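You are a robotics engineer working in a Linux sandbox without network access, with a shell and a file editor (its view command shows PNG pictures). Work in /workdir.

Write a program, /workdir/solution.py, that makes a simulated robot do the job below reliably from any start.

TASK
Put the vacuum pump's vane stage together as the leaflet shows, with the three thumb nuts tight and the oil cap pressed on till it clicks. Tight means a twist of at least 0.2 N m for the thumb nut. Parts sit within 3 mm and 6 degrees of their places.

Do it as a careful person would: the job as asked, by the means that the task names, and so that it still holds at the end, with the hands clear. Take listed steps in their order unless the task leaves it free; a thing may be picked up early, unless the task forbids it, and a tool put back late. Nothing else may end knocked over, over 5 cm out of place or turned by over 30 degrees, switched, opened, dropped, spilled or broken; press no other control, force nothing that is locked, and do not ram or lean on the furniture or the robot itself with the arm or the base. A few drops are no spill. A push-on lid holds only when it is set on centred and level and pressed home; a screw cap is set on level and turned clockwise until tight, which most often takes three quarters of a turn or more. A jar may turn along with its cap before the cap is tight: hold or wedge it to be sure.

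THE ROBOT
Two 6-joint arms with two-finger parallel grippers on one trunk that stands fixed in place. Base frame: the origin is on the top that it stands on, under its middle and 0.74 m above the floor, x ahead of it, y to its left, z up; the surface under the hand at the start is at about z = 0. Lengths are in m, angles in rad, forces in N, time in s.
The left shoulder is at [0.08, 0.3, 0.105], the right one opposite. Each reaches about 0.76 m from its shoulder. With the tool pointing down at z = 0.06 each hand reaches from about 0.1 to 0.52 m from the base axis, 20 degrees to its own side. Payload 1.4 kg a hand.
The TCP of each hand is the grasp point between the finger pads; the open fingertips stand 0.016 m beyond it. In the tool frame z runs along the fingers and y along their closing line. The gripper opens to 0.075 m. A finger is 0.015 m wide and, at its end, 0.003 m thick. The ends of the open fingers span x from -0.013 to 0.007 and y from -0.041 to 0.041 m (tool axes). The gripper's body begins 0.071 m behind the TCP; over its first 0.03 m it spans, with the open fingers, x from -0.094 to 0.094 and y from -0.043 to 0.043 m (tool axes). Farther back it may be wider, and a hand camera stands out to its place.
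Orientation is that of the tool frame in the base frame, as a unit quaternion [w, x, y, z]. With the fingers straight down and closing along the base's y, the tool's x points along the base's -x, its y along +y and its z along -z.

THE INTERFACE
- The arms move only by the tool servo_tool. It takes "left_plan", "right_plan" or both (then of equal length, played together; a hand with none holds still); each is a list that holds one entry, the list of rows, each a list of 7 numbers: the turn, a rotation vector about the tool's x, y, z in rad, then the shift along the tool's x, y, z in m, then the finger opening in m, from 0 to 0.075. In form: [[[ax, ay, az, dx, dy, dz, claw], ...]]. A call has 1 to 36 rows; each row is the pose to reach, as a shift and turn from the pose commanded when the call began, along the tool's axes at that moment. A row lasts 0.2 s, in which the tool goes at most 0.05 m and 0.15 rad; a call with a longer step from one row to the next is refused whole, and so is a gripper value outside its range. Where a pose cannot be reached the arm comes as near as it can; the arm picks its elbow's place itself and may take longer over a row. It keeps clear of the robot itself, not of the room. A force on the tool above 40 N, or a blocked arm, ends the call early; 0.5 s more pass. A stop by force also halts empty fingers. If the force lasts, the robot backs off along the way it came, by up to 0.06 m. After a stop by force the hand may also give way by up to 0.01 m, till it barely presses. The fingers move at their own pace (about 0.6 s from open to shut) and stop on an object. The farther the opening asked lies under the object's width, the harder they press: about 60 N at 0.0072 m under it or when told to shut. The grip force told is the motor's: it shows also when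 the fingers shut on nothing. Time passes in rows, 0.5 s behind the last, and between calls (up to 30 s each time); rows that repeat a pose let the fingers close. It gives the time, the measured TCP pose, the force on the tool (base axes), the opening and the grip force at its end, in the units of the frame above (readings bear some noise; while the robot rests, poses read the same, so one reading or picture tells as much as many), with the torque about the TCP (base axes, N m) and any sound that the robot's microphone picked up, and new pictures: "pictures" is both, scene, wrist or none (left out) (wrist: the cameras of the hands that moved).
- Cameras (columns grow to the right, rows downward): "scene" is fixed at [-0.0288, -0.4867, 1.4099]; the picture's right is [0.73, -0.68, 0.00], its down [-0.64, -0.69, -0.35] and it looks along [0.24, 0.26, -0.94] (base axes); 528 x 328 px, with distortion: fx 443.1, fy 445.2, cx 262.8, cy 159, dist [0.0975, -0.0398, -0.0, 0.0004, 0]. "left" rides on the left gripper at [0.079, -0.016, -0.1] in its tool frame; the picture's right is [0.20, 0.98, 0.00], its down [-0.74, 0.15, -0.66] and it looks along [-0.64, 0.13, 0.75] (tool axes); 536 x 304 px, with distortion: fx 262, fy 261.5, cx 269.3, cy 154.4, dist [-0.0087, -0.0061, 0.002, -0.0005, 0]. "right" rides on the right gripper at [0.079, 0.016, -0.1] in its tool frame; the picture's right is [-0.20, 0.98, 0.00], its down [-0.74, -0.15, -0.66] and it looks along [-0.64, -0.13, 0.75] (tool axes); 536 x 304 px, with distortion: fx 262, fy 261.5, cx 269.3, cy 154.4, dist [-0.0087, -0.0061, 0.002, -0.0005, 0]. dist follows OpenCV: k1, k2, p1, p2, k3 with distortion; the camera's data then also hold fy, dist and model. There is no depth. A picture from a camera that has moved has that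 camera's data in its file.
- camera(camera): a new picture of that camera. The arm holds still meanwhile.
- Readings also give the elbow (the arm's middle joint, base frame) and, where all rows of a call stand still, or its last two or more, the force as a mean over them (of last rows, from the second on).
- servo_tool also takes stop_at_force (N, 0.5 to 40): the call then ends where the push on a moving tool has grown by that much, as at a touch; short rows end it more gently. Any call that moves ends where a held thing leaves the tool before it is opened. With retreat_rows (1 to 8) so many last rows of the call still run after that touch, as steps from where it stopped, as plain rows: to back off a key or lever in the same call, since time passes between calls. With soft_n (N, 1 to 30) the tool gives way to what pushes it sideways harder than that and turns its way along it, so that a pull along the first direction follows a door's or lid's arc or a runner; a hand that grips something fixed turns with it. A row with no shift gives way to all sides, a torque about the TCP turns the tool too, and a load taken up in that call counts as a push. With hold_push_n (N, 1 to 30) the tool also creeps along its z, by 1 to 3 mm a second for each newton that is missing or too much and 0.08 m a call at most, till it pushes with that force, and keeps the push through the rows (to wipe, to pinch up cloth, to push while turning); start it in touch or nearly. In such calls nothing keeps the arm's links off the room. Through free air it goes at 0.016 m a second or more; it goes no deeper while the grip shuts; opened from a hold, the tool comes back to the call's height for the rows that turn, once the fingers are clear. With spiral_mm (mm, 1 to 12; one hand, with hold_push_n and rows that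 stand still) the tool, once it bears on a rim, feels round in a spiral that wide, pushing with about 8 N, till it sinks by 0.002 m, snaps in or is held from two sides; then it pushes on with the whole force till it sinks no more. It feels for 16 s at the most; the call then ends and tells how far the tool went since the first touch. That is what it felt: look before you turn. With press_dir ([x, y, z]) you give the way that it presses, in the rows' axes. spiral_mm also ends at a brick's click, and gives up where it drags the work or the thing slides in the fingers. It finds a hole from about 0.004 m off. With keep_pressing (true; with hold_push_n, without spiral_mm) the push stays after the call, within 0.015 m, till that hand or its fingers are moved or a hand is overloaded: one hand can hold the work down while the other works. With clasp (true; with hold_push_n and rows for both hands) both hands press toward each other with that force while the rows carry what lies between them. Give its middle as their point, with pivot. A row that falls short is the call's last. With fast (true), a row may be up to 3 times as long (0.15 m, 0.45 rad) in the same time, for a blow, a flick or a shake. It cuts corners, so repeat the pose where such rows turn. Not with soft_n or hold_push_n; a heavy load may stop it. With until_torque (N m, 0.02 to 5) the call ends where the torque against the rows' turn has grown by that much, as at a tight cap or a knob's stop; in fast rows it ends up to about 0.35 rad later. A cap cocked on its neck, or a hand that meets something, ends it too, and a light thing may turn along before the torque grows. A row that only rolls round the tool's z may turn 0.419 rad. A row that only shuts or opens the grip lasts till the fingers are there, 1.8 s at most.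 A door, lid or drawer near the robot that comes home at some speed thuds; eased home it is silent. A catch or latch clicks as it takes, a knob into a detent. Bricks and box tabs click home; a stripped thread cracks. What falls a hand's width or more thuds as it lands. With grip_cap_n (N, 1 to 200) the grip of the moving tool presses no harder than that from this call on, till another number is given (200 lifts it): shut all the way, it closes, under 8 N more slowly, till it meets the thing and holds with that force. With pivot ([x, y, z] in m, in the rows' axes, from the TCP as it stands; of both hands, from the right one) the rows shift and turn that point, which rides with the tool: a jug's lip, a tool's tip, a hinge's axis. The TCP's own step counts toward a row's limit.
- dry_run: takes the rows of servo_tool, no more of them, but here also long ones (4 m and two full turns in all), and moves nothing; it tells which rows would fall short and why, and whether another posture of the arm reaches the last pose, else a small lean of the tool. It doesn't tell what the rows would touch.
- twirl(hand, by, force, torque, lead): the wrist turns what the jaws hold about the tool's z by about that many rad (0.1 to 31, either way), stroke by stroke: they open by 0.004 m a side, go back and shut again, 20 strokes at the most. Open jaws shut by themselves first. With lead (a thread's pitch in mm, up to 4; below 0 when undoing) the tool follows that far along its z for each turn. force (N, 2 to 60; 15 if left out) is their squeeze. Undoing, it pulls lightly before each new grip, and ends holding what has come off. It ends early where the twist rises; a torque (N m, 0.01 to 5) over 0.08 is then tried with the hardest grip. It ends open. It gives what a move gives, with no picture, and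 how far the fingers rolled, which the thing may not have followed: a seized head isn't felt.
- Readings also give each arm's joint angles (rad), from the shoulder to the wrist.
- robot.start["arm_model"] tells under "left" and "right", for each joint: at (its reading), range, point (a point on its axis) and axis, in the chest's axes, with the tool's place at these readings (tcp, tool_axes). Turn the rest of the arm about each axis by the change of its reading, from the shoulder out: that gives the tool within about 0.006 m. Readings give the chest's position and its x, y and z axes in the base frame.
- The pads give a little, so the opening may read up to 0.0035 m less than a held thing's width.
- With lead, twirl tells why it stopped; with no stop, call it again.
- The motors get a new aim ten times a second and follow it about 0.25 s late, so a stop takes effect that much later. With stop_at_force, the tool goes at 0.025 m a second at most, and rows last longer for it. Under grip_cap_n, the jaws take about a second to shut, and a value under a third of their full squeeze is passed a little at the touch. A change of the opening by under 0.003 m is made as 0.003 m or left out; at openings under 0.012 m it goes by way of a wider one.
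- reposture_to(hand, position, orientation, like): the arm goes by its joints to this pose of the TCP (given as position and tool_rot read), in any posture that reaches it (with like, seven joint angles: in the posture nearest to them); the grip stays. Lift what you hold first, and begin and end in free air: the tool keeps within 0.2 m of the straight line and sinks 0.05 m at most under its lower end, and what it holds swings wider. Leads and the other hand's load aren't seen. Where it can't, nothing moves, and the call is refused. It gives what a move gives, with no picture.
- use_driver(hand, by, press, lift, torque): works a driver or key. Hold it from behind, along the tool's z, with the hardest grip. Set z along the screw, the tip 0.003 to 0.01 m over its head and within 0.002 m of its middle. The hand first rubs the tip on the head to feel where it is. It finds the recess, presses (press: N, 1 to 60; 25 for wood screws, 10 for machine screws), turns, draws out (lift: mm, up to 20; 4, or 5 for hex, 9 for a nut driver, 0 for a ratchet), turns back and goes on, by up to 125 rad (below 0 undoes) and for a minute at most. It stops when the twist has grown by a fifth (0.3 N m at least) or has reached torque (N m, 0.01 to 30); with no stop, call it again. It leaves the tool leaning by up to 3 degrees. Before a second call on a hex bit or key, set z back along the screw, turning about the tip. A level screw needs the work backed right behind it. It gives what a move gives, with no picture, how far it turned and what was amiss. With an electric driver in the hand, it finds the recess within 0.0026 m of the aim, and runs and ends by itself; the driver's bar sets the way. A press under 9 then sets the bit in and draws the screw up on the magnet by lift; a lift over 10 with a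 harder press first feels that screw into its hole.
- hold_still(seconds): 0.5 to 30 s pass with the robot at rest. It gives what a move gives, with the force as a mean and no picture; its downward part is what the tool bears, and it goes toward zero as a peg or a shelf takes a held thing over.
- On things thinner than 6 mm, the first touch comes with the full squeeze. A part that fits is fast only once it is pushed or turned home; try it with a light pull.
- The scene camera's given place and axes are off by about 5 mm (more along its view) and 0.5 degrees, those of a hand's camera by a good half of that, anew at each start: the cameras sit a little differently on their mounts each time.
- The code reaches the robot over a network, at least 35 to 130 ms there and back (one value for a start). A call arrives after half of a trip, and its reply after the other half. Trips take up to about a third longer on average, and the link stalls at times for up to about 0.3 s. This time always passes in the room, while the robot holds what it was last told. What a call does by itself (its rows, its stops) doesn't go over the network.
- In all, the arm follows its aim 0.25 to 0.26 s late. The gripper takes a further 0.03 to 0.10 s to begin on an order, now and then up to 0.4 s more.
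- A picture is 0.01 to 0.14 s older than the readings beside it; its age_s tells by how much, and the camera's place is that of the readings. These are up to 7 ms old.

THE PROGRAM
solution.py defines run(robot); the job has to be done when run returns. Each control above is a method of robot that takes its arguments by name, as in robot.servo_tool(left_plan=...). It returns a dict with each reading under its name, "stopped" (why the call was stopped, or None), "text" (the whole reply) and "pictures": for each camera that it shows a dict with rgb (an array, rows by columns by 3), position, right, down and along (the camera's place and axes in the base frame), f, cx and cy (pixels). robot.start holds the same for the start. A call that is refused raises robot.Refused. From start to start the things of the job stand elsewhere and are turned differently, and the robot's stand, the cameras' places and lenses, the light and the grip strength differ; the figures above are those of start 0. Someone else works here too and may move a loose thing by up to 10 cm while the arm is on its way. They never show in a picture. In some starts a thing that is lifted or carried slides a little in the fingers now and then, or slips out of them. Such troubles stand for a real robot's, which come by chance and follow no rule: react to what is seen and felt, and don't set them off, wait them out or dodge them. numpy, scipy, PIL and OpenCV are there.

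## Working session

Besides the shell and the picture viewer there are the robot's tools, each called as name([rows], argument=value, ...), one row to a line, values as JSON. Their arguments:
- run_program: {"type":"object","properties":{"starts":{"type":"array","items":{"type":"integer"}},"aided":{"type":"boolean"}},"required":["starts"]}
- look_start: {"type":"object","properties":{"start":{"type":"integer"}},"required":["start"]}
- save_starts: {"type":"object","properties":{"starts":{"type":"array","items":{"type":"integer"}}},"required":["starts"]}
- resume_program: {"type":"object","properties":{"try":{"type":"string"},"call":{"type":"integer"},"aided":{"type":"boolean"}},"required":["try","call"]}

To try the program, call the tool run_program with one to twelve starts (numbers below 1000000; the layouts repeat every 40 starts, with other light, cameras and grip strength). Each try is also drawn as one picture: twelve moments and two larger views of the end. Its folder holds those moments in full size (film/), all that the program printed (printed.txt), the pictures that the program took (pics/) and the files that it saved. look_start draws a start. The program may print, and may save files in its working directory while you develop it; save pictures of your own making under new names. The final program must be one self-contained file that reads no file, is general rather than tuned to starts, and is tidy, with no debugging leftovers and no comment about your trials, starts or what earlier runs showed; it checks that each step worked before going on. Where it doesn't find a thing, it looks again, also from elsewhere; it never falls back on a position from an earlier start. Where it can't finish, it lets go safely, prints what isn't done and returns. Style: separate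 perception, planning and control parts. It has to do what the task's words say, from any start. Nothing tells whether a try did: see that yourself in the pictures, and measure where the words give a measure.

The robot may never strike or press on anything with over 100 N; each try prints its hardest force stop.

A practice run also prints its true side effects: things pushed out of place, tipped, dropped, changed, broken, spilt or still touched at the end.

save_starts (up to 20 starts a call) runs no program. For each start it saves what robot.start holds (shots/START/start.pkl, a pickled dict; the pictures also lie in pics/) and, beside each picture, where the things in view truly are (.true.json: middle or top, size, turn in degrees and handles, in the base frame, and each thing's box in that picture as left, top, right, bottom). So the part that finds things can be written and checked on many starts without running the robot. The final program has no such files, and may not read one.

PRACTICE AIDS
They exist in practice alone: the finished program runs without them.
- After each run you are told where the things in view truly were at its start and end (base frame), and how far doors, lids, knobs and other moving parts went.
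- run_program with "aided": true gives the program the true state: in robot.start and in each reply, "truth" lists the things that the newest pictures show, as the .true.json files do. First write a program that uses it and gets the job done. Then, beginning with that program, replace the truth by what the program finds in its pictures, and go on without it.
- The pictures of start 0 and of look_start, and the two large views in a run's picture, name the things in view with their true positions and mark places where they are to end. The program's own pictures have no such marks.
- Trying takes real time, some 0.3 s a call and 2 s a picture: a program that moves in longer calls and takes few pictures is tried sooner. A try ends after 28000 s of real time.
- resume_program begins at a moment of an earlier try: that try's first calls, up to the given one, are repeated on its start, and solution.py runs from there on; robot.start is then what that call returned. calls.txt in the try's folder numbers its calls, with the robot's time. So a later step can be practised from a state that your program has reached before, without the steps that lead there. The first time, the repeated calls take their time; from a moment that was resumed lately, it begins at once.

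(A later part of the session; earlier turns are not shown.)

```bash
cd /workdir && cat src/30_perception.py src/35_world.py
```

```text
# ======================================================================================
# Perception: one Kalman filter holds the errors of both arms and the poses of all things.
# It is fed by fitting the edges of the shapes to the pictures.
# ======================================================================================

def spread(tilt, yaw, across, height):
    """Standard deviations of a pose, from degrees and mm."""
    return np.array([tilt * DEG, tilt * DEG, yaw * DEG, across * MM, across * MM, height * MM])


def seen_from(T, sigma):
    """Standard deviations along the base's axes, told along the axes of the pose T."""
    return np.sqrt(np.square(sigma).reshape(2, 3) @ T[:3, :3] ** 2).ravel()


def batches(count, size):
    return [slice(start, start + size) for start in range(0, count, size)]


class Belief:
    """The joint covariance of all estimates. Each estimate keeps its own mean."""

    def __init__(self):
        self.cov, self.members = np.zeros((0, 0)), []

    def add(self, member, size):
        self.cov = np.pad(self.cov, (0, size))
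        self.members.append(member)
        return np.arange(len(self.cov) - size, len(self.cov))

    def loosen(self, slot, sigma, keep=1.0):
        self.cov[slot] *= np.reshape(keep, (-1, 1))
        self.cov[:, slot] *= keep
        self.cov[slot, slot] += np.square(sigma)

    def relation(self, a, b):
        """The pose of frame b in frame a, and how it depends on the estimates."""
        Tb = b.pose()
        return inverse(a.pose()) @ Tb, adjoint(inverse(Tb)) @ (b.jacobian() - a.jacobian())

    def update(self, a, b, measured, information, pull=np.zeros(6)):
        """Takes in a measurement of the pose of b in a."""
        total = np.zeros(len(self.cov))
        for _ in range(3):
            T, J = self.relation(a, b)
            gain = self.cov @ J.T @ np.linalg.inv(np.eye(6) + information @ J @ self.cov @ J.T)
            step = gain @ (pull + information @ (untwist(inverse(T) @ measured) + J @ total)) - total
            for member in self.members:
                member.correct(step[member.slot])
            total += step
            if abs(step).max() < 2e-3:
                break
        self.cov -= gain @ information @ J @ self.cov
        self.cov = (self.cov + self.cov.T) / 2


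class Frame:
    """An estimated pose, relative to a parent frame or to the base frame."""

    def __init__(self, belief, parent=None, local=np.eye(4), sigma=np.zeros(6)):
        self.belief, self.slot = belief, belief.add(self, 6)
        self.put(parent, local, sigma)

    def put(self, parent, local, sigma):
        self.parent, self.local = parent, local
        self.belief.loosen(self.slot, sigma, keep=0.0)

    def correct(self, step):
        self.local = self.local @ twist(step)

    def pose(self):
        return self.local if self.parent is None else self.parent.pose() @ self.local

    def jacobian(self):
        J = np.zeros((6, len(self.belief.cov))) if self.parent is None else self.parent.jacobian()
        J[:, self.slot] += adjoint(self.pose())
        return J


class Hand:
    """Where the tool truly is: each joint differs from its reading by an offset, by sag under
    weight and by some slack that changes as the arm moves."""

    SLACK = np.full(6, 2.5e-3)

    def __init__(self, belief, name):
        side = 1 if name == "left" else -1
        self.belief, self.name, self.chain = belief, name, Chain(side)
        self.slot, self.errors = belief.add(self, 18), np.zeros((3, 6))
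        belief.loosen(self.slot, np.r_[np.full(6, 0.04), np.full(6, 0.04), self.SLACK])
        self.q, self.gap, self.held, self.finger_looks = None, 0.075, None, 0
        axes = Rotation.from_matrix(np.array([[0.203 * side, 0.9792, 0], [-0.7385, 0.1531 * side, -0.6567],
                                              [-0.643, 0.1333 * side, 0.7542]]).T).as_matrix()
        self.camera = Frame(belief, self, pose(axes, [0.0787, -0.0164 * side, -0.1002]), spread(0.25, 0.25, 2.5, 3))

    def correct(self, step):
        self.errors += step.reshape(3, 6)

    def moved_to(self, q):
        if self.q is not None:
            keep = np.exp(-(abs(q - self.q) + 0.02 * np.tanh(norm(q - self.q) / 0.01)) / 0.25)
            self.errors[2] *= keep
            self.belief.loosen(self.slot[12:], self.SLACK * np.sqrt(1 - keep ** 2), keep)
        self.q = q

    def levers(self, q):
        """On each joint: the lever of the gripper's own weight, and the moment of its load in kg m."""
        own = self.chain.lever(q, (-0.035, 0, -0.1))
        if self.held is None:
            return own, 0 * own
        return own, self.held.kind.weight * self.chain.lever(q, self.held.local[:3, 3] + 0.012 * self.held.local[:3, 2])

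    def strain(self, q):
        own, load = self.levers(q)
        return own + load / 0.7

    def error(self, q):
        return self.errors[0] + self.errors[1] * self.strain(q) + self.errors[2]

    def pose_at(self, q):
        return self.chain.tool(q + self.error(q))

    def pose(self):
        return self.pose_at(self.q)

    def joints_for(self, T):
        """The joint readings at which the tool truly has the pose (or poses) T."""
        true = self.chain.joints(T)
        return true - self.error(true - self.error(true))

    def jacobian(self, q=None):
        q = self.q if q is None else q
        J = np.zeros((6, len(self.belief.cov)))
        by_joint = self.chain.jacobian(q + self.error(q), np.zeros(3))
        J[:, self.slot] = np.c_[by_joint, by_joint * self.strain(q), by_joint]
        return J

    def doubt(self, q, frame):
        """The standard deviation of the TCP's place against a frame, with the joints at q."""
        J = (adjoint(inverse(self.pose_at(q))) @ (frame.jacobian() - self.jacobian(q)))[3:]
        return np.sqrt(np.trace(J @ self.belief.cov @ J.T))

    def fingers(self):
        return finger_shape(self.gap, self.camera.local[1, 3])


class Picture:
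    """A picture with its lens, prepared for finding edges."""

    def __init__(self, data, covered_rows=0):
        self.rgb = data["rgb"].astype(np.float32)
        self.focal = np.float32([data["f"], data.get("fy", data["f"])])
        self.centre = np.float32([data["cx"], data["cy"]])
        self.dist = np.float32(data.get("dist", np.zeros(5)))
        self.size = np.array([self.rgb.shape[1], self.rgb.shape[0] - covered_rows])
        r, g, b = np.moveaxis(self.rgb, 2, 0)
        self.channels = np.dstack([cv2.GaussianBlur((r + g + b) / 3, (0, 0), 0.6),
                                   cv2.GaussianBlur(1.3 * (r - g), (0, 0), 0.9),
                                   cv2.GaussianBlur(0.4 * (r + g) - 0.8 * b, (0, 0), 0.9)])
        self.slopes = [cv2.Sobel(self.channels, -1, *d) / 8 for d in ((1, 0), (0, 1))]
        self.grain = max(0.6, float(np.median(norm(self.slopes[0]))))
        self.maps = {}

    def project(self, points):
        p = points[..., :2] / np.maximum(points[..., 2:], 1e-3)
        x, y = p[..., 0], p[..., 1]
        k1, k2, p1, p2, _ = self.dist
        r2 = np.minimum(x * x + y * y, 2.0)
        k = 1 + k1 * r2 + k2 * r2 * r2
        bent = np.stack([x * k + 2 * p1 * x * y + p2 * (r2 + 2 * x * x), y * k + p1 * (r2 + 2 * y * y) + 2 * p2 * x * y], -1)
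        return bent * self.focal + self.centre

    def shows(self, uv, border=2):
        return ((uv > border) & (uv < self.size - 1 - border)).all(-1)

    def sample(self, image, uv, interpolation=cv2.INTER_LINEAR):
        return cv2.remap(image, uv.astype(np.float32), None, interpolation, borderMode=cv2.BORDER_REPLICATE)

    def colours(self, points):
        """Red, green and blue around each of some points that are given in the camera's frame."""
        u, v = np.clip(self.project(points) + 0.5, 0, self.size - 1).astype(int).T
        return cv2.GaussianBlur(self.rgb, (0, 0), 2.5)[v, u].T

    def nearest_edges(self, uv, normals, reach):
        """The offset of the best edge along each normal, and its weight from 0 (none) to 1."""
        offsets = np.arange(-reach - 1, reach + 1.01, 0.5)
        beside = np.c_[-normals[:, 1], normals[:, 0]]
        line = uv[:, None] + offsets[:, None] * normals[:, None]
        profile = sum(self.sample(self.channels, line + k * beside[:, None], cv2.INTER_CUBIC) for k in (-1, 0, 1)) / 3
        slope = norm(profile[:, 2:] - profile[:, :-2])
        before, peak, after, offsets = slope[:, :-2], slope[:, 1:-1], slope[:, 2:], offsets[2:-2]
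        is_edge = (peak >= before) & (peak > after) & (peak > 2 * self.grain)
        merit = is_edge * np.sqrt(peak) * np.exp(-0.5 * (offsets / (0.7 * reach)) ** 2)
        best = np.arange(len(uv)), merit.argmax(1)
        a, b, c = before[best], peak[best], after[best]
        return (offsets[best[1]] + 0.25 * (a - c) / np.minimum(a - 2 * b + c, -1e-6),
                is_edge[best] * b / (b + 4 * self.grain))

    def edge_maps(self, blur):
        """For eight directions of the normal: how much each pixel looks like such an edge."""
        if None not in self.maps:
            across = [norm(self.slopes[0] * np.cos(a) + self.slopes[1] * np.sin(a)) for a in np.arange(8) * np.pi / 8]
            strength = [np.maximum(across[k] - across[k - 4], 0).astype(np.float32) for k in range(8)]
            self.maps[None] = [s / (s + 4 * self.grain) for s in strength]
        if blur not in self.maps:
            box = np.ones((2 * int(blur / 1.5) + 1,) * 2)
            maps = np.array([cv2.GaussianBlur(cv2.dilate(m, box), (0, 0), 0.7 * blur) for m in self.maps[None]])
            maps[:, [0, self.size[1] - 1]] = maps[:, :, [0, -1]] = 0.15
            self.maps[blur] = maps
        return self.maps[blur]

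    def edge_score(self, uv, normals, blur):
        """The mean of the edge maps over the last axis of the points."""
        direction = np.round(np.arctan2(normals[..., 1], normals[..., 0]) * 8 / np.pi).astype(int) % 8
        u, v = (np.clip(uv[..., k] + 0.5, 0, self.size[k] - 1).astype(int) for k in (0, 1))
        return self.edge_maps(blur)[direction, v, u].mean(-1)


class Outline:
    """The edges of a shape that a picture should show when the shape has the pose T in the camera.
    Blockers are other shapes with their poses in the camera."""

    def __init__(self, picture, shape, T, blockers=(), most=700):
        self.picture = picture
        eye = inverse(T)[:3, 3]
        points, tangents = shape.edges(eye)
        seen = apply(T, points)
        uv = picture.project(seen)
        length = norm(picture.project(seen + MM * tangents @ T[:3, :3].T) - uv) * (seen[:, 2] > 0.03) * picture.shows(uv)
        self.spacing = max(2.0, length.sum() / most)
        chosen = np.flatnonzero(np.diff(np.floor(np.cumsum(length) / self.spacing), prepend=0))
        chosen = chosen[~shape.hides(points[chosen], eye, -0.2 * MM)]
        for other, pose_of_other in blockers:
            into = inverse(pose_of_other)
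            chosen = chosen[~other.hides(apply(into, seen[chosen]), into[:3, 3], 0.7 * MM)]
        self.points, self.tangents = points[chosen], tangents[chosen]
        self.length = len(chosen) * self.spacing

    def at(self, T):
        """Pixels, unit normals, and how the pixels move with a small twist of the shape."""
        seen = apply(T, self.points)
        depth = np.maximum(seen[:, 2], 0.02)
        lens = np.zeros((len(seen), 2, 3))
        lens[:, 0, 0] = lens[:, 1, 1] = 1
        lens[:, :, 2] = -seen[:, :2] / depth[:, None]
        by_shift = (lens * self.picture.focal[:, None] / depth[:, None, None]) @ T[:3, :3]
        along = unit(np.einsum("nij,nj->ni", by_shift, self.tangents))
        by_turn = np.cross(self.points[:, None], by_shift)
        return self.picture.project(seen), np.c_[along[:, 1], -along[:, 0]], np.concatenate([by_turn, by_shift], 2)

    def search(self, T, cov, count=3):
        """The few poses, within the spread cov about T, that lay the outline best on edges."""
        uv, normals, J = (a[::max(1, len(self.points) // 160)] for a in self.at(T))
        root = np.linalg.cholesky(cov + 1e-12 * np.eye(6))
        _, pixels, ways = np.linalg.svd(np.einsum("ni,nij->nj", normals, J @ root) / np.sqrt(len(uv)), full_matrices=False)
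        step = 1.5
        while np.prod(2 * np.floor(3.2 * pixels / step) + 1) > 60000:
            step *= 1.1
        axes = [np.arange(-n, n + 1) * step / max(p, 1e-9) for p, n in zip(pixels, np.floor(3.2 * pixels / step))]
        grid = np.stack(np.meshgrid(*axes), -1).reshape(-1, len(axes))
        grid = grid[norm(grid) < 3.5]
        twists = grid @ ways @ root.T
        score = np.concatenate([self.picture.edge_score(uv + np.tensordot(twists[batch], J, (1, 2)), normals, round(step / 1.5))
                                for batch in batches(len(grid), 500)]) * (1 - 0.012 * norm(grid) ** 2)
        found, least = [], 0.85 * score.max()
        while len(found) < count and score.max() >= least:
            best = score.argmax()
            found.append(T @ twist(twists[best]))
            score[norm((grid - grid[best]) * pixels) < 1.6 * step] = -1
        return found

    def refine(self, T, prior, cov, reaches):
        """Pulls the outline onto the edges nearby; the prior pose holds it with the spread cov."""
        stiffness = np.linalg.inv(cov + 1e-12 * np.eye(6))
        for reach in reaches:
            uv, normals, J = self.at(T)
            offsets, weights = self.picture.nearest_edges(uv, normals, reach)
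            J = np.einsum("ni,nij->nj", normals, J)
            step = np.zeros(6)
            for _ in range(2):
                robust = weights / (1 + ((offsets - J @ step) / (0.3 * reach)) ** 2)
                information = J.T @ (J * robust[:, None]) * self.spacing
                pull = J.T @ (robust * offsets) * self.spacing
                step = np.linalg.solve(information + stiffness, pull + stiffness @ untwist(inverse(T) @ prior))
            T = T @ twist(step)
        support = np.mean(np.minimum(1.5 * weights, 1) * np.exp(-0.5 * ((offsets - J @ step) / 0.6) ** 2))
        return Sighting(T, information, pull - information @ step, support, self.length)


class Sighting:
    """A pose fitted to a picture: how well it is pinned down, and what share of the outline agrees."""

    def __init__(self, T, information, pull, support, length):
        soften = np.linalg.inv(np.eye(6) + information * spread(0.06, 0.06, 0.08, 0.08) ** 2)
        self.T, self.information, self.pull = T, soften @ information, soften @ pull
        self.support, self.length = support, length

    def surprise(self, prior, cov):
        """How badly this disagrees with a prior pose of the spread cov (a chi-square)."""
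        miss = untwist(inverse(prior) @ self.T)
        return miss @ np.linalg.solve(np.eye(6) + self.information @ cov, self.information @ miss)


def fit_shape(picture, shape, prior, cov, blockers=()):
    """Fits a shape to a picture near its expected pose in the camera; None if it is out of sight."""
    outline = Outline(picture, shape, prior, blockers)
    if outline.length < 24:
        return None
    tries = [outline.refine(T, prior, cov, (3, 2)) for T in outline.search(prior, cov)]
    best = max(tries, key=lambda t: t.support - t.surprise(prior, cov) / outline.length)
    outline = Outline(picture, shape, best.T, blockers)
    return outline.refine(best.T, prior, cov, (2, 1.5, 1.5)) if outline.length >= 24 else None


def room_in_view(points):
    """How far points (in the frame of a hand's camera) lie inside the part of its view that the
    shut fingers leave free."""
    x, y, z = np.moveaxis(points, -1, 0)
    past_fingers = np.maximum(0.85 * abs(x) - 0.53 * (y + 0.2 * z), -y - 0.2 * z)
    return np.minimum.reduce([z - abs(x), y + 0.58 * z, 0.4 * z - y, past_fingers])


def scan(picture, camera, shape, rest, places, yaws, count):
    """The few placements of a resting shape that lay its upper edges best on edges of the picture."""
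    eye = apply(inverse(rest), 10 * Z[None])[0]
    points, tangents = shape.edges(eye)
    upper = np.flatnonzero(~shape.hides(points + 3 * MM * unit(eye), eye, 0.1 * MM))
    upper = upper[np.argsort(np.arange(len(upper)) * 0.618 % 1)]
    into, turns = inverse(camera), spin(Z, yaws) @ rest
    offsets = (apply(turns, points[upper]) @ into[:3, :3].T).astype(np.float32)
    ways = (tangents[upper] @ np.swapaxes(into[:3, :3] @ turns[:, :3, :3], 1, 2)).astype(np.float32)
    origins = apply(into, places).astype(np.float32)
    place, yaw = np.divmod(np.arange(len(places) * len(yaws), dtype=np.int32), len(yaws))
    for used, kept in ((6, 60000), (20, 4000), (150, 1000)):
        scores = []
        for batch in batches(len(place), 40000 // used):
            seen, way = origins[place[batch], None] + offsets[yaw[batch], :used], ways[yaw[batch], :used]
            along = way[..., :2] * seen[..., 2:] - seen[..., :2] * way[..., 2:]
            scores.append(picture.edge_score(picture.project(seen), along[..., ::-1] * np.float32([1, -1]), 2))
        score = np.concatenate(scores)
        best = np.flatnonzero(score >= np.quantile(score, max(0.0, 1 - kept / len(score))))
        best = best[np.argsort(-score[best])]
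        place, yaw = place[best], yaw[best]
    found = []
    while len(found) < count and len(place):
        found.append(shift(places[place[0]]) @ turns[yaw[0]])
        turned = abs((yaws[yaw] - yaws[yaw[0]] + np.pi) % (2 * np.pi) - np.pi)
        other = (norm(places[place] - places[place[0]]) > 0.008 + 0.1 * shape.radius) | (turned > 0.4)
        place, yaw = place[other], yaw[other]
    return found
class Thing(Frame):
    """A thing of the job. Its parent is the hand that holds it, the thing it sits in, or None."""

    def __init__(self, belief, kind, parent, local, sigma):
        super().__init__(belief, parent, local, sigma)
        self.kind, self.shape, self.name = kind, kind.shape, kind.name
        self.seen = None  # in the newest picture: True, False (missing) or None (out of sight)
        self.fitted = False

    def jolt(self):
        """The covariance of what a push or a slide may do to the pose between two pictures."""
        if isinstance(self.parent, Hand):
            from_pads = adjoint(inverse(self.local) @ shift(0, 0, 0.008))
            return from_pads @ np.diag(np.square([0.01, 0.07, 0.02, 1.5 * MM, 0.15 * MM, 2 * MM])) @ from_pads.T
        if self.parent is None and len(self.kind.grips):
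            return np.diag(seen_from(self.pose(), spread(0.1, 4, 2.5, 0.1)) ** 2)
        return np.diag(spread(1, 2, 1, 1) ** 2)


class World:
    """Both hands and all things found so far."""

    def __init__(self):
        self.belief = Belief()
        self.hands = {name: Hand(self.belief, name) for name in ("left", "right")}
        self.things, self.picture = [], None

    def add(self, kind, local, sigma, parent=None):
        self.things.append(Thing(self.belief, kind, parent, local, sigma))
        return self.things[-1]

    def all(self, kind):
        return [thing for thing in self.things if thing.kind is kind]

    def grasp(self, hand, thing, grip):
        """Notes that the pads have squared the thing up and centred it between them."""
        closing, point = grip[:3, 1], grip[:3, 3]
        thing.put(hand, inverse(hand.pose()) @ thing.pose(), spread(1.2, 3, 0.7 + 20 * thing.shape.radius, 0.5))
        rows = np.array([np.r_[np.cross(point, closing), closing] / (0.15 * MM),
                         np.r_[np.cross(Z, closing), 0, 0, 0] / (0.3 * DEG)])
        self.belief.update(hand, thing, inverse(grip), rows.T @ rows)
        hand.held = thing

    def release(self, hand, parent, local, sigma):
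        hand.held.put(parent, local, sigma)
        hand.held = None

    def touch(self, thing, height):
        """Notes that a held thing stands on something at a height. A picture tells its distance poorly,
        so the estimate gives way along the line of sight."""
        T = thing.pose()
        ray = unit(T[:3, 3] - thing.parent.camera.pose()[:3, 3])
        slide = np.clip((height - T[2, 3]) / ray[2], -0.005, 0.005)
        thing.local = thing.local @ shift(T[:3, :3].T @ ray * slide * 0.7)

    def blockers(self, hand, thing=None):
        """What may hide the thing from the hand's camera, with the poses in that camera."""
        into = inverse(hand.camera.pose())
        found = [(hand.fingers(), inverse(hand.camera.local))]
        for other in self.things:
            if other is not thing:
                if thing is not None:
                    a, b = (apply(into @ t.pose(), t.shape.middle[None])[0] for t in (thing, other))
                    if angle_between(a, b) > 1.3 * (thing.shape.radius / norm(a) + other.shape.radius / norm(b)):
                        continue
                found.append((other.shape, into @ other.pose()))
        return found

    def look(self, hand, data):
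        """Brings the estimates in line with a new picture from the hand's camera."""
        self.picture = Picture(data, covered_rows=48)
        if hand.held is None and hand.gap > 0.014 and hand.finger_looks < 8:
            self.sight_fingers(hand)
        eye = hand.camera.pose()[:3, 3]
        for thing in sorted(self.things, key=lambda t: norm(t.pose()[:3, 3] - eye) / min(t.shape.radius, 0.1)):
            thing.seen = self.sight(hand, thing, overview=eye[2] > 0.33)

    def sight_fingers(self, hand):
        T, J = self.belief.relation(hand.camera, hand)
        fit = fit_shape(self.picture, hand.fingers(), T, 2 * J @ self.belief.cov @ J.T)
        if fit and fit.support > 0.6:
            self.belief.update(hand.camera, hand, fit.T, 0.3 * fit.information, 0.3 * fit.pull)
            hand.finger_looks += 1

    def sight(self, hand, thing, overview):
        """Fits a known thing to the newest picture. Tells whether it is there; None if that doesn't show."""
        T, J = self.belief.relation(hand.camera, thing)
        cov = J @ self.belief.cov @ J.T
        doubt = np.sqrt(np.trace(cov[3:, 3:]))
        if overview:
            if thing.parent is not None or norm(T[:3, 3]) > 0.65 or doubt > 1.5 * thing.shape.radius:
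                return None
        elif thing.kind is LEAFLET or norm(T[:3, 3]) > 0.22 + 3 * thing.shape.radius:
            return None
        blockers, jolt = self.blockers(hand, thing), thing.jolt()
        fit = fit_shape(self.picture, thing.shape, T, 2 * cov + 0.05 * jolt, blockers)
        if fit is None or fit.length < 30 + min(1.2 * thing.shape.radius / MM, 150):
            return None
        if fit.support < 0.7:
            moved = fit_shape(self.picture, thing.shape, T, 2 * cov + jolt, blockers)
            if moved and moved.support > fit.support + 0.05 + 6 / fit.length:
                fit = moved
        trace("sight", hand, thing, fit, T, cov)
        if fit.support < (0.7 if doubt > 0.01 else 0.45):
            return False
        if fit.surprise(T, cov) > 25:
            if not len(thing.kind.grips):
                self.belief.loosen(hand.slot[12:], 2 * hand.SLACK)
            elif fit.support < 0.6 or fit.surprise(T, cov + 4 * jolt) > 25:
                return None
            else:
                size = next(s for s in (0.03, 0.1, 0.3, 1, 4) if s == 4 or fit.surprise(T, cov + s * jolt) < 10)
                self.belief.cov[np.ix_(thing.slot, thing.slot)] += size * jolt
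        trust = 0.2 if overview else 1.0
        self.belief.update(hand.camera, thing, fit.T, trust * fit.information, trust * fit.pull)
        return True

    def discover(self, hand, kind):
        """Adds a thing of the kind if the newest picture shows one on the table that isn't known yet."""
        camera, shape = hand.camera.pose(), kind.shape
        blockers, fits = self.blockers(hand), []
        for T in self.candidates(camera, kind):
            prior = inverse(camera) @ T
            ray = np.r_[0, 0, 0, unit(inverse(prior)[:3, 3])] * 0.012
            cov = np.diag(seen_from(T, spread(2.5, 3, 2 + 10 * shape.radius, 0.1)) ** 2) + np.outer(ray, ray)
            fit = fit_shape(self.picture, shape, prior, cov, blockers)
            fits += [(fit, T)] * (fit is not None)
        fits.sort(key=lambda f: -f[0].support)
        for k, (fit, T) in enumerate(fits):
            beaten = any(norm(better[:3, 3] - T[:3, 3]) < min(shape.radius, 0.04) for _, better in fits[:k])
            if not beaten and self.is_convincing(kind, fit) and not self.may_be_known(hand, kind, fit):
                return self.admit(hand, kind, fit, T)
        return None

    def admit(self, hand, kind, fit, T):
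        thing = self.add(kind, T, seen_from(T, spread(0.05, 0.1 if kind.round else 20, 50, 0.2)))
        self.belief.update(hand.camera, thing, fit.T, 0.2 * fit.information, 0.2 * fit.pull)
        thing.seen = True
        trace("found", kind.name, fit.support, fit.length, thing.pose()[:2, 3] / MM, yaw_of(thing.pose()) / DEG)
        if kind in CONTENTS:
            content, places = CONTENTS[kind]
            for place in places:
                self.add(content, shift(np.array(place) * MM), spread(0.7, 1, 0.4, 0.2), thing)
        return thing

    def candidates(self, camera, kind):
        """Rough poses on the table at which the newest picture may show a thing of the kind."""
        if kind is LEAFLET:
            places = np.mgrid[0.3:0.75:0.008, -0.7:0.7:0.008, 0:1].reshape(3, -1).T
            return scan(self.picture, camera, kind.shape, kind.standing, places, np.arange(-0.6, 0.6, 0.03), 8)
        places = np.mgrid[-0.05:0.72:0.004, -0.85:0.85:0.004, 0:1].reshape(3, -1).T
        middles = apply(inverse(camera), places + apply(kind.standing, kind.shape.middle[None]))
        tinted = kind.colour(*self.picture.colours(middles)) if len(kind.spots) == 1 else True
        places = places[(room_in_view(middles) > 0.005) & (norm(middles) < 0.62) & tinted]
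        for thing in self.things:
            places = places[thing.shape.distance(apply(inverse(thing.pose()), places + 3 * MM * Z)) > 4 * MM]
        yaws = np.zeros(1) if kind.round else np.arange(0, 2 * np.pi / len(kind.turns), 4.5 * MM / kind.shape.radius)
        return scan(self.picture, camera, kind.shape, kind.standing, places, yaws, 8) if len(places) else []

    def is_convincing(self, kind, fit):
        if fit.support < kind.proof or not kind.colour(*self.picture.colours(apply(fit.T, kind.spots))).all():
            return False
        if kind is LEAFLET:
            return fit.length > 200 and np.linalg.eigvalsh(fit.information[3:5, 3:5]).min() > (2 * MM) ** -2
        return (np.mean(room_in_view(apply(fit.T, kind.shape.corners)) > -0.008) > 0.85
                and fit.length > 0.8 * Outline(self.picture, kind.shape, fit.T).length)

    def may_be_known(self, hand, kind, fit):
        for thing in self.all(kind):
            T, J = self.belief.relation(hand.camera, thing)
            if not thing.fitted and fit.surprise(T, J @ self.belief.cov @ J.T + np.diag(spread(5, 5, 4, 4) ** 2)) < 16:
                return True
        return False
```

```bash
cd /workdir && cat src/50_planning.py src/60_control.py
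```

```text
# ======================================================================================
# Planning: free space, routes, and the choice of arm and grip
# ======================================================================================

def stand_shape():
    """The camera mast and the feet of both arms."""
    s = Shape()
    s.cylinder(0, 0, 55, 0, 30)
    s.cylinder(0, 0, 28, 0, 700)
    for y in (-300, 300):
        s.cylinder(60, y, 44, 0, 60)
        s.cylinder(60, y, 58, 60, 150)
    return s.finish()


STAND = stand_shape()
PARKED = np.array([-0.8, -0.25, 1.55, 1.4, np.pi / 2, 0])
HAND_BULK = np.array([[0, 0, -0.03], [-0.04, 0, -0.09], [0.04, 0, -0.09]])
EASY_LOW = np.maximum(JOINT_LOW, [-2.3, -0.5, 0.55, -2, 0.5, -3])


APPROACH = 0.03  # the height from which the fingers come down on a thing


class Seat:
    """A place for a thing, in the frame of the thing that takes it. Heights count from that place: the
    thing meets the first rim at mouth, and the fingers let go at release. push is in N."""

    def __init__(self, kind, parent, local, mouth=0.0, release=0.0, push=0.0):
        self.kind, self.parent, self.local, self.push = kind, parent, local, push
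        self.mouth, self.release, self.entry = mouth * MM, release * MM, (mouth + 16) * MM

    def pose(self, height=0.0):
        return (np.eye(4) if self.parent is None else self.parent.pose()) @ self.local @ shift(0, 0, height)

    def offset(self, thing):
        """The twist from the seat to the thing, without the turn that a round thing doesn't show."""
        T = inverse(self.pose()) @ thing.pose()
        return untwist(T @ spin(Z, -yaw_of(T)) if thing.kind.round else T)


def ease(q):
    """Like joint_margin, but it also keeps the arm from folding onto itself or stretching straight."""
    return np.minimum(joint_margin(q), np.nan_to_num((q - EASY_LOW).min(-1), nan=-1.0))


def is_parked(hand):
    return abs(hand.q - PARKED).max() < 0.1


def between(waypoints, step=0.03):
    """Joint vectors along straight lines through the waypoints, the first one included."""
    parts = [np.asarray(waypoints[:1])]
    for a, b in zip(waypoints, waypoints[1:]):
        parts.append(np.linspace(a, b, int(abs((b - a) * [1, 1, 1, 0.7, 0.6, 0.4]).max() / step) + 2)[1:])
    return np.concatenate(parts)


class Planner:
    def __init__(self, world):
        self.world, self.random = world, np.random.default_rng(0)

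    @staticmethod
    def link_spheres(points):
        """Spheres along the upper arm, the forearm and the wrist."""
        centres = [points[..., a, :] + t * (points[..., a + 1, :] - points[..., a, :])
                   for a, ts in ((1, (0.25, 0.5, 0.75, 1)), (2, (0.25, 0.5, 0.75, 1)), (3, (1,))) for t in ts]
        return np.stack(centres, -2), np.full(len(centres), 0.045)

    def spheres(self, hand, q, gap, ignore):
        """For a stack of joint vectors: centres and radii of the hand with its load, and of the links."""
        T, points, _ = hand.chain.links(q + hand.error(q))
        spheres = hand_spheres(gap)
        if hand.held is not None and hand.held is not ignore:
            skin = apply(hand.held.local, np.r_[hand.held.shape.corners, hand.held.shape.points[::8]])
            spheres = np.r_[spheres, np.c_[skin, np.zeros(len(skin))]]
        return apply(T, spheres[:, :3]), spheres[:, 3], *self.link_spheres(points)

    def elbow_room(self, hand, q, gap, ignore=None):
        """The least distance of the hand from its own upper arm, and of both from the stand."""
        own, radii, links, _ = self.spheres(hand, q, gap, ignore)
        return np.minimum.reduce([(norm(own[:, :, None] - links[:, None, :3]) - radii[:, None] - 0.03).min((1, 2)),
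                                  (STAND.distance(own) - radii).min(1), STAND.solids[1].distance(links).min(1) - 0.045])

    def clearance(self, hand, q, gap, ignore=None, alone=False):
        """The least distance of the arm and its load from the table, the things and the other arm."""
        own, radii, links, link_radii = self.spheres(hand, q, gap, ignore)
        centres, radii = np.concatenate([own, links[:, 3:]], 1), np.r_[radii, link_radii[3:]]
        least = (centres[..., 2] - radii).min(1)
        for other in () if alone else set(self.world.hands.values()) - {hand}:
            T_other, points, _ = other.chain.links(other.q)
            bulk = np.r_[self.link_spheres(points)[0], apply(T_other, HAND_BULK)]
            least = np.minimum(least, (norm(centres[:, :, None] - bulk) - radii[:, None] - 0.075).min((1, 2)))
        for thing in self.world.things:
            if thing is not hand.held and thing is not ignore:
                local = apply(inverse(thing.pose()), centres)
                near = norm(local - thing.shape.middle) - radii < thing.shape.radius + 0.03
                if near.any():
                    distance = np.ones(near.shape)
                    distance[near] = thing.shape.distance(local[near])
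                    least = np.minimum(least, (distance - radii).min(1))
        return least

    @staticmethod
    def raised(hand, q, height):
        """The joints with the tool lifted by shoulder and elbow alone."""
        q = q.copy()
        for _ in range(4):
            J = hand.chain.jacobian(q, hand.chain.tool(q)[:3, 3])[3:, 1:3]
            q[1:3] += np.linalg.solve(J.T @ J + 1e-3 * np.eye(2), J.T @ Z * height / 4)
        return np.clip(q, EASY_LOW + 0.03, JOINT_HIGH - 0.03)

    def is_free(self, hand, path, gap):
        """Whether the path keeps its distance from all else, or near its ends no less than there."""
        tcp = hand.chain.tool(path)[:, :3, 3]
        leeway = [0.2 * np.maximum(norm(tcp - tcp[k]) - 0.03, 0) - 0.002 for k in (0, -1)]
        for measure, wanted in ((self.elbow_room, 0.03), (self.clearance, 0.014)):
            room = measure(hand, path, gap)
            if (room < np.minimum(wanted, np.minimum(room[0] + leeway[0], room[-1] + leeway[1]))).any():
                return False
        return True

    def route(self, hand, goal, gap):
        """A free path of joint vectors from where the arm is to the goal."""
        start, middle = hand.q, (hand.q + goal) / 2
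        heights = (0.03, 0.06, 0.1, 0.15)
        detours = [[]] + [[self.raised(hand, middle, h)] for h in heights] + [
            [self.raised(hand, start, a), self.raised(hand, goal, b)] for a in heights for b in heights]
        detours.sort(key=lambda vias: len(between([start, *vias, goal])))
        for _ in range(60):
            via = self.raised(hand, middle + self.random.normal(0, [0.4, 0.4, 0.3, 0.4, 0.2, 0.6]), 0.12)
            detours.append([self.raised(hand, start, 0.06), via, self.raised(hand, goal, 0.06)])
        for vias in detours:
            path = between([start, *vias, goal])
            if self.is_free(hand, path, gap):
                return path
        raise Trouble("there is no free way for the arm")

    def cost(self, hand, tools, rises, gap, ignore, least=0.0008):
        """How awkward each tool pose is, if the tool also has to reach the rises straight above it."""
        flat = tools.reshape(-1, 4, 4)
        _, first, back = np.unique(flat.reshape(len(flat), -1).round(5) + 0.0, axis=0, return_index=True, return_inverse=True)
        q = np.array([hand.joints_for(shift(0, 0, rise) @ flat[first]) for rise in rises])
        margin = ease(q).min(0)
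        cost, usable = np.full(len(first), np.inf), margin > 0.07
        if usable.any():
            room = self.clearance(hand, q[0][usable], gap, ignore, alone=True)
            elbow_room = self.elbow_room(hand, q[0][usable], gap, ignore)
            cost[usable] = np.where((room > least) & (elbow_room > least - 0.015),
                                    30 * np.maximum(0.25 - margin[usable], 0) ** 2 + 2000 * np.maximum(0.04 - elbow_room, 0) ** 2
                                    + 0.004 / (np.clip(room, 0, 0.012) + 0.001), np.inf)
        return cost[back.ravel()].reshape(tools.shape[:-2])

    def pick_costs(self, hand, thing, T):
        kind, cost = thing.kind, thing.kind.costs.copy()
        for width in np.unique(kind.widths):
            same = kind.widths == width
            cost[same] += self.cost(hand, T @ kind.grips[same], (0, APPROACH), width + 0.01, thing)
        return cost

    def place_costs(self, hand, thing, seat):
        """For each grip, the cost of the best of the thing's turns in the seat."""
        kind, cost = thing.kind, np.zeros(len(thing.kind.grips))
        for width in np.unique(kind.widths):
            same = kind.widths == width
            tools = seat.pose(seat.release) @ kind.turns[:, None] @ kind.grips[same]
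            cost[same] = self.cost(hand, tools, (0, seat.entry - seat.release), width + 0.005, thing).min(0)
        return cost

    def grips(self, things, seat):
        """The ways to carry one of the things to a seat in one grip, best first: (thing, hand, grip index)."""
        options = []
        for hand in self.world.hands.values():
            picking = np.array([self.pick_costs(hand, thing, thing.pose()) for thing in things])
            if np.isfinite(picking).any():
                cost = picking + self.place_costs(hand, things[0], seat)
                options += [(cost[i, k], things[i], hand, k) for i, k in np.argwhere(np.isfinite(cost))]
        return [option[1:] for option in sorted(options, key=lambda option: option[0])]

    def viewpoint(self, hand, point, distance, unlike=()):
        """A tool pose from which the camera sees a point well, and from another side than before."""
        tools = (spin(Z, ALL_ROUND * DEG)[:, None] @ spin(Y, -np.array(PITCHES) * DEG) @ DOWN).reshape(-1, 4, 4)
        ray = hand.camera.local[:3, :3] @ unit(np.array([0, -0.28, 1]))
        tools[:, :3, 3] = point - tools[:, :3, :3] @ (hand.camera.local[:3, 3] + distance * ray)
        rays = tools[:, :3, :3] @ ray
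        cost = self.cost(hand, tools, (0,), 0.075, None, 0.035) + 2 * angle_between(rays, -Z) ** 2
        cost += 0.1 * np.nan_to_num(abs(hand.joints_for(tools) - hand.q).max(1))
        for eye in unlike:
            cost += 3 * np.exp(-(angle_between(rays, point - eye) / 0.4) ** 2)
        return tools[cost.argmin()] if np.isfinite(cost.min()) else None

    def best_turn(self, hand, seat):
        """The turn in the seat that suits the hand that holds the thing; None if it is out of reach."""
        thing = hand.held
        tools = seat.pose(seat.release) @ thing.kind.turns @ inverse(thing.local)
        cost = self.cost(hand, tools, (0, seat.entry - seat.release), hand.gap + 0.005, thing, least=-0.002)
        return thing.kind.turns[cost.argmin()] if np.isfinite(cost.min()) else None


class Lookout:
    """Chooses from where to look for things: high postures in which the camera looks nearly straight down."""

    def __init__(self, world, planner):
        self.world, self.planner = world, planner
        cells = np.mgrid[0:0.7:0.025, -0.8:0.81:0.025, 0.02:0.03].reshape(3, -1).T
        reach = np.min([norm(cells - hand.chain.base) for hand in world.hands.values()], axis=0)
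        self.cells = cells[(reach < 0.68) & (STAND.distance(cells) > 0.02)]
        hand = world.hands["left"]
        q = planner.random.uniform([-1.9, -0.4, 1.0, 0.9, 0.7, -1.95], [0.9, 0.4, 2.0, 1.45, 2.4, 1.95], (30000, 6))
        tool = hand.chain.tool(q)
        self.postures = q[(abs(tool[:, 2, 3] - 0.32) < 0.05) & (tool[:, 1, 3] > 0.02)
                          & ((tool @ hand.camera.local)[:, 2, 2] < -0.85)][:400]

    def expectation(self, near=None):
        """How likely each cell is to hold a missing thing: close to where it was, or among the others."""
        known = [thing.pose()[:2, 3] for thing in self.world.things if thing.parent is None]
        middle = np.mean([(0.3, 0.0)] * 2 + known, axis=0)
        likely = np.exp(-0.5 * norm((self.cells[:, :2] - middle) / [0.3, 0.4]) ** 2)
        return likely if near is None else likely + 200 * np.exp(-0.5 * (norm(self.cells - near) / 0.08) ** 2)

    def coverage(self, hand, q, kinds):
        """For each kind, posture and cell: how well a thing that stands there would show, from 0 to 1."""
        cameras = hand.pose_at(q) @ hand.camera.local
        seen = (self.cells - cameras[:, None, :3, 3]) @ cameras[:, :3, :3]
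        room, sharpness = room_in_view(seen), np.clip((0.66 - norm(seen)) / 0.16, 0, 1)
        return np.array([np.clip((room - min(kind.shape.radius, 0.07)) / 0.04 + 0.3, 0, 1) * sharpness for kind in kinds])

    def next_view(self, kinds, wanted):
        """The hand and posture that show most of the wanted cells for the least travel."""
        options = []
        for hand in self.world.hands.values():
            gain = np.einsum("kpc,kc->p", self.coverage(hand, self.postures, kinds), wanted)
            gain *= np.minimum(self.planner.clearance(hand, self.postures, 0.0, alone=True),
                               self.planner.elbow_room(hand, self.postures, 0.0)) > 0.04
            gain /= 1 + 0.06 * abs(self.postures - hand.q).max(1) + 0.3 * is_parked(hand)
            options.append((gain.max(), hand, self.postures[gain.argmax()]))
        return max(options, key=lambda option: option[0])[1:]
# ======================================================================================
# Control: moving one arm against the friction of its joints
# ======================================================================================

def read_pose(reply, name):
    w, x, y, z = reply[name + "_tool_rot"]
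    return pose(Rotation.from_quat([x, y, z, w]).as_matrix(), reply[name + "_position"])


def read_joints(reply, hand):
    """The joint readings, sharpened by the tool's pose, which is told with more digits."""
    q = np.array(reply[hand.name + "_joint angles"])[[0, 1, 3, 4, 5, 6]]
    T, told = hand.chain.tool(q), read_pose(reply, hand.name)
    miss = np.r_[untwist(told @ inverse(T))[:3], told[:3, 3] - T[:3, 3]]
    J, weight = hand.chain.jacobian(q, T[:3, 3]), np.repeat([8e-4, 1e-4], 3) ** -2
    return q + np.linalg.solve(J.T @ (J * weight[:, None]) + np.eye(6) / 7e-4 ** 2, J.T @ (weight * miss))


STIFFNESS = np.array([80.0, 80, 80, 10, 10, 10])  # of the joints, in N m per rad
SCATTER = np.array([2.1, 3.6, 4.2, 3.3, 2.3, 2.8]) * 1e-3  # of where they come to rest


class Lag:
    """A joint stops short of its aim by its friction, and droops under weight. This learns by how
    much, with a small Kalman filter for each joint."""

    def __init__(self, hand):
        self.hand = hand
        # Columns: friction, its growth with reach, droop, its growth with reach and with the load.
        self.terms = MM * np.array([[10, 0, 0, 0, 0], [20, 60, -2, -10, -120], [21, 20, -4, -30, -120],
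                                    [24, 0, 0, 0, -980], [22, 0, 0, 0, -980], [18, 0, 0, 0, -980]])
        sigma = abs(self.terms) * 0.25 + MM * np.array([1, 15, 3, 25, 0])
        self.cov = sigma[:, :, None] ** 2 * np.eye(5)

    def causes(self, q, heading):
        own, load = self.hand.levers(q)
        own = own - [0, 0.25, 0.25, 0, 0, 0]
        return np.stack(np.broadcast_arrays(heading, heading * own, 1, own, load), -1)

    def aim(self, q, heading=0.0):
        """The aim that brings the joints to q, each coming from the side that its heading tells."""
        return q + (self.causes(q, heading) * self.terms).sum(-1)

    def learn(self, miss, heading, driven, scatter):
        self.cov[:, [0, 2], [0, 2]] += 0.0005 ** 2
        for j, causes in zip(np.flatnonzero(driven), self.causes(self.hand.q, heading)[driven]):
            gain = self.cov[j] @ causes / (causes @ self.cov[j] @ causes + scatter ** 2 + 0.1 * miss[j] ** 2)
            self.terms[j] -= gain * miss[j]
            self.cov[j] -= np.outer(gain, causes @ self.cov[j])


class Arm:
    """Turns joint paths into rows for one arm, and passes what it is told on to the world."""

    def __init__(self, robot, world, hand):
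        self.robot, self.world, self.hand, self.name = robot, world, hand, hand.name
        self.lag, self.command, self.opening = Lag(hand), None, 0.075
        self.take(robot.start)

    def take(self, reply):
        """Passes a reply's readings and pictures on to the world."""
        self.reply = reply
        for hand in self.world.hands.values():
            hand.moved_to(read_joints(reply, hand))
            hand.gap = reply[hand.name + "_finger_gap"]
        if reply.get("stopped") or any("out of reach" in key for key in reply):
            self.command = None
        if reply is not self.robot.start and self.name in (reply.get("pictures") or {}):
            self.world.look(self.hand, reply["pictures"][self.name])

    def anchor(self):
        """Makes the commanded pose, which the rows count from, a known one."""
        T = self.hand.chain.tool(self.lag.aim(self.hand.q))
        x, y, z, w = Rotation.from_matrix(T[:3, :3]).as_quat().tolist()
        self.take(self.robot.reposture_to(hand=self.name, position=T[:3, 3].tolist(), orientation=[w, x, y, z]))
        self.command = T

    def send(self, aims, look=False, openings=None, **options):
        """Runs through the joint aims, one row each, with more rows where a step is too long."""
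        if self.command is None:
            self.anchor()
        chain = self.hand.chain
        openings = np.broadcast_to(self.opening if openings is None else openings, len(aims))
        rows, last = [], self.command
        for T, opening in zip(chain.tool(np.asarray(aims)), openings):
            step = untwist(inverse(last) @ T)
            count = int(max(norm(step[:3]) / 0.148, norm(step[3:]) / 0.049)) + 1
            rows += [(last @ twist(step * k / count), float(opening)) for k in range(1, count + 1)]
            last = T
        self.opening = float(openings[-1])
        while rows and self.command is not None:
            now, rows = rows[:36], rows[36:]
            plan = [[*untwist(inverse(self.command) @ T).tolist(), opening] for T, opening in now]
            self.command = now[-1][0]
            self.take(self.robot.servo_tool(**{self.name + "_plan": [plan]}, **options,
                                            pictures="wrist" if look and not rows else "none"))
        return self.command is not None

    def paced(self, path, stride):
        """The path cut into rows of even length that start and end gently."""
        T = self.hand.chain.tool(path)
        turn = np.arccos(np.clip((np.einsum("nij,nij->n", T[1:, :3, :3], T[:-1, :3, :3]) - 1) / 2, -1, 1))
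        along = np.r_[0, np.cumsum(np.maximum(norm(np.diff(T[:, :3, 3], axis=0)) / stride, turn / 0.125))]
        marks = np.cumsum(np.r_[0.5, np.ones(max(0, int(np.ceil(along[-1] - 1)))), 0.5])
        return np.array([np.interp(marks / marks[-1] * along[-1], along, joint) for joint in path.T]).T

    def follow(self, path, stride=0.04, look=False, learn=True, **options):
        """Follows a path of joint vectors that begins where the arm is."""
        start = self.hand.q
        marks = self.paced(np.asarray(path), stride)
        steps = np.diff(marks, axis=0, prepend=start[None])
        heading = np.clip(steps / 0.0008, -1, 1)
        aims = self.lag.aim(np.r_[[start], marks, marks[-1:], marks[-1:]], np.r_[heading[:1], heading, heading[-1:], 0 * heading[:1]])
        done = self.send(np.clip(aims, JOINT_LOW + 0.003, JOINT_HIGH - 0.003), look, **options)
        trace("follow", self, start, marks, aims, learn)
        miss = self.hand.q - marks[-1]
        far = abs(marks[-1] - start).max() > 0.4
        if done and learn:
            driven = (abs(heading[-1]) == 1) & (abs(marks[-1] - start) > 0.004) & (abs(miss) < 0.02)
            self.lag.learn(miss, heading[-1], driven, 0.01 if far else 0.004)
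        if far or learn and abs(miss).max() > 0.015:
            self.command = None
        return done

    def line_to(self, tool):
        """The path that takes the true tool straight to a pose."""
        start = self.hand.pose()
        step = untwist(inverse(start) @ tool)
        count = int(max(norm(step[:3]) / 0.1, norm(step[3:]) / 0.01)) + 1
        path = self.hand.joints_for(np.array([start @ twist(step * k / count) for k in range(1, count + 1)]))
        if joint_margin(path).min() < -0.04:
            raise Trouble("the arm cannot reach that pose")
        return np.r_[[self.hand.q], path]

    def move(self, tool, stride=0.012, **options):
        return self.follow(self.line_to(tool), stride, **options)

    def nudge(self, tool, point, tolerance, **options):
        """Corrects a small miss of a point that rides with the tool. Each joint that moves comes to
        rest a little at random, so only those move that are worth it."""
        hand = self.hand
        change = tool @ inverse(hand.pose())
        miss = np.r_[untwist(change)[:3], apply(change, point[None])[0] - point] / tolerance
        if norm(miss) > 6:
            return self.move(tool, **options)
        J = hand.chain.jacobian(hand.q + hand.error(hand.q), point) / tolerance[:, None]
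        choices = []
        for moving in itertools.product((0, 1), repeat=6):
            A = J * moving
            step = np.linalg.solve(A.T @ A + np.eye(6) / 0.05 ** 2, A.T @ miss)
            outside = max(0.0, -joint_margin(hand.q + step))
            choices.append((np.sum((A @ step - miss) ** 2) + np.sum((A * SCATTER) ** 2) + 1e3 * outside, step))
        return self.follow([hand.q, hand.q + min(choices[1:], key=lambda choice: choice[0])[1]], **options)

    def rise(self, height, **options):
        return self.move(shift(0, 0, height) @ self.hand.pose(), **options)

    def can_follow(self, path):
        """Asks the robot whether it would let the arm go along a path."""
        if self.command is None:
            self.anchor()
        tools = self.hand.chain.tool(self.lag.aim(path[np.linspace(0, len(path) - 1, min(len(path), 36)).astype(int)]))
        plan = [[*untwist(inverse(self.command) @ T).tolist(), self.opening] for T in tools]
        return "fall short" not in self.robot.dry_run(**{self.name + "_plan": [plan]})["text"]

    def press(self, force, look=True):
        """Pushes straight down with a force, by aiming each joint past its place, and lets up again."""
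        hand = self.hand
        torque = hand.chain.jacobian(hand.q + hand.error(hand.q), hand.pose()[:3, 3])[5] * -force
        shares = np.r_[np.linspace(0, 1, 7)[1:], 1, 1, 1][:, None]
        self.send(self.lag.aim(hand.q + shares * torque / STIFFNESS, np.clip(torque, -1, 1)))
        pressed = self.reply
        self.rest(rows=2, look=look)
        return pressed

    def feel_in(self, force, radius):
        """Presses down and feels round in a spiral till the held thing sinks."""
        reply = self.robot.servo_tool(**{self.name + "_plan": [[[0.0] * 6 + [self.opening]] * 2]}, hold_push_n=force,
                                      spiral_mm=radius / MM, press_dir=(-self.hand.pose()[2, :3]).tolist(), pictures="wrist")
        self.command = None
        self.take(reply)

    def rest(self, opening=None, rows=1, look=False, **options):
        """Stays put, perhaps to move the fingers or to take a picture."""
        return self.send([self.lag.aim(self.hand.q)] * rows, look, opening, **options)
```

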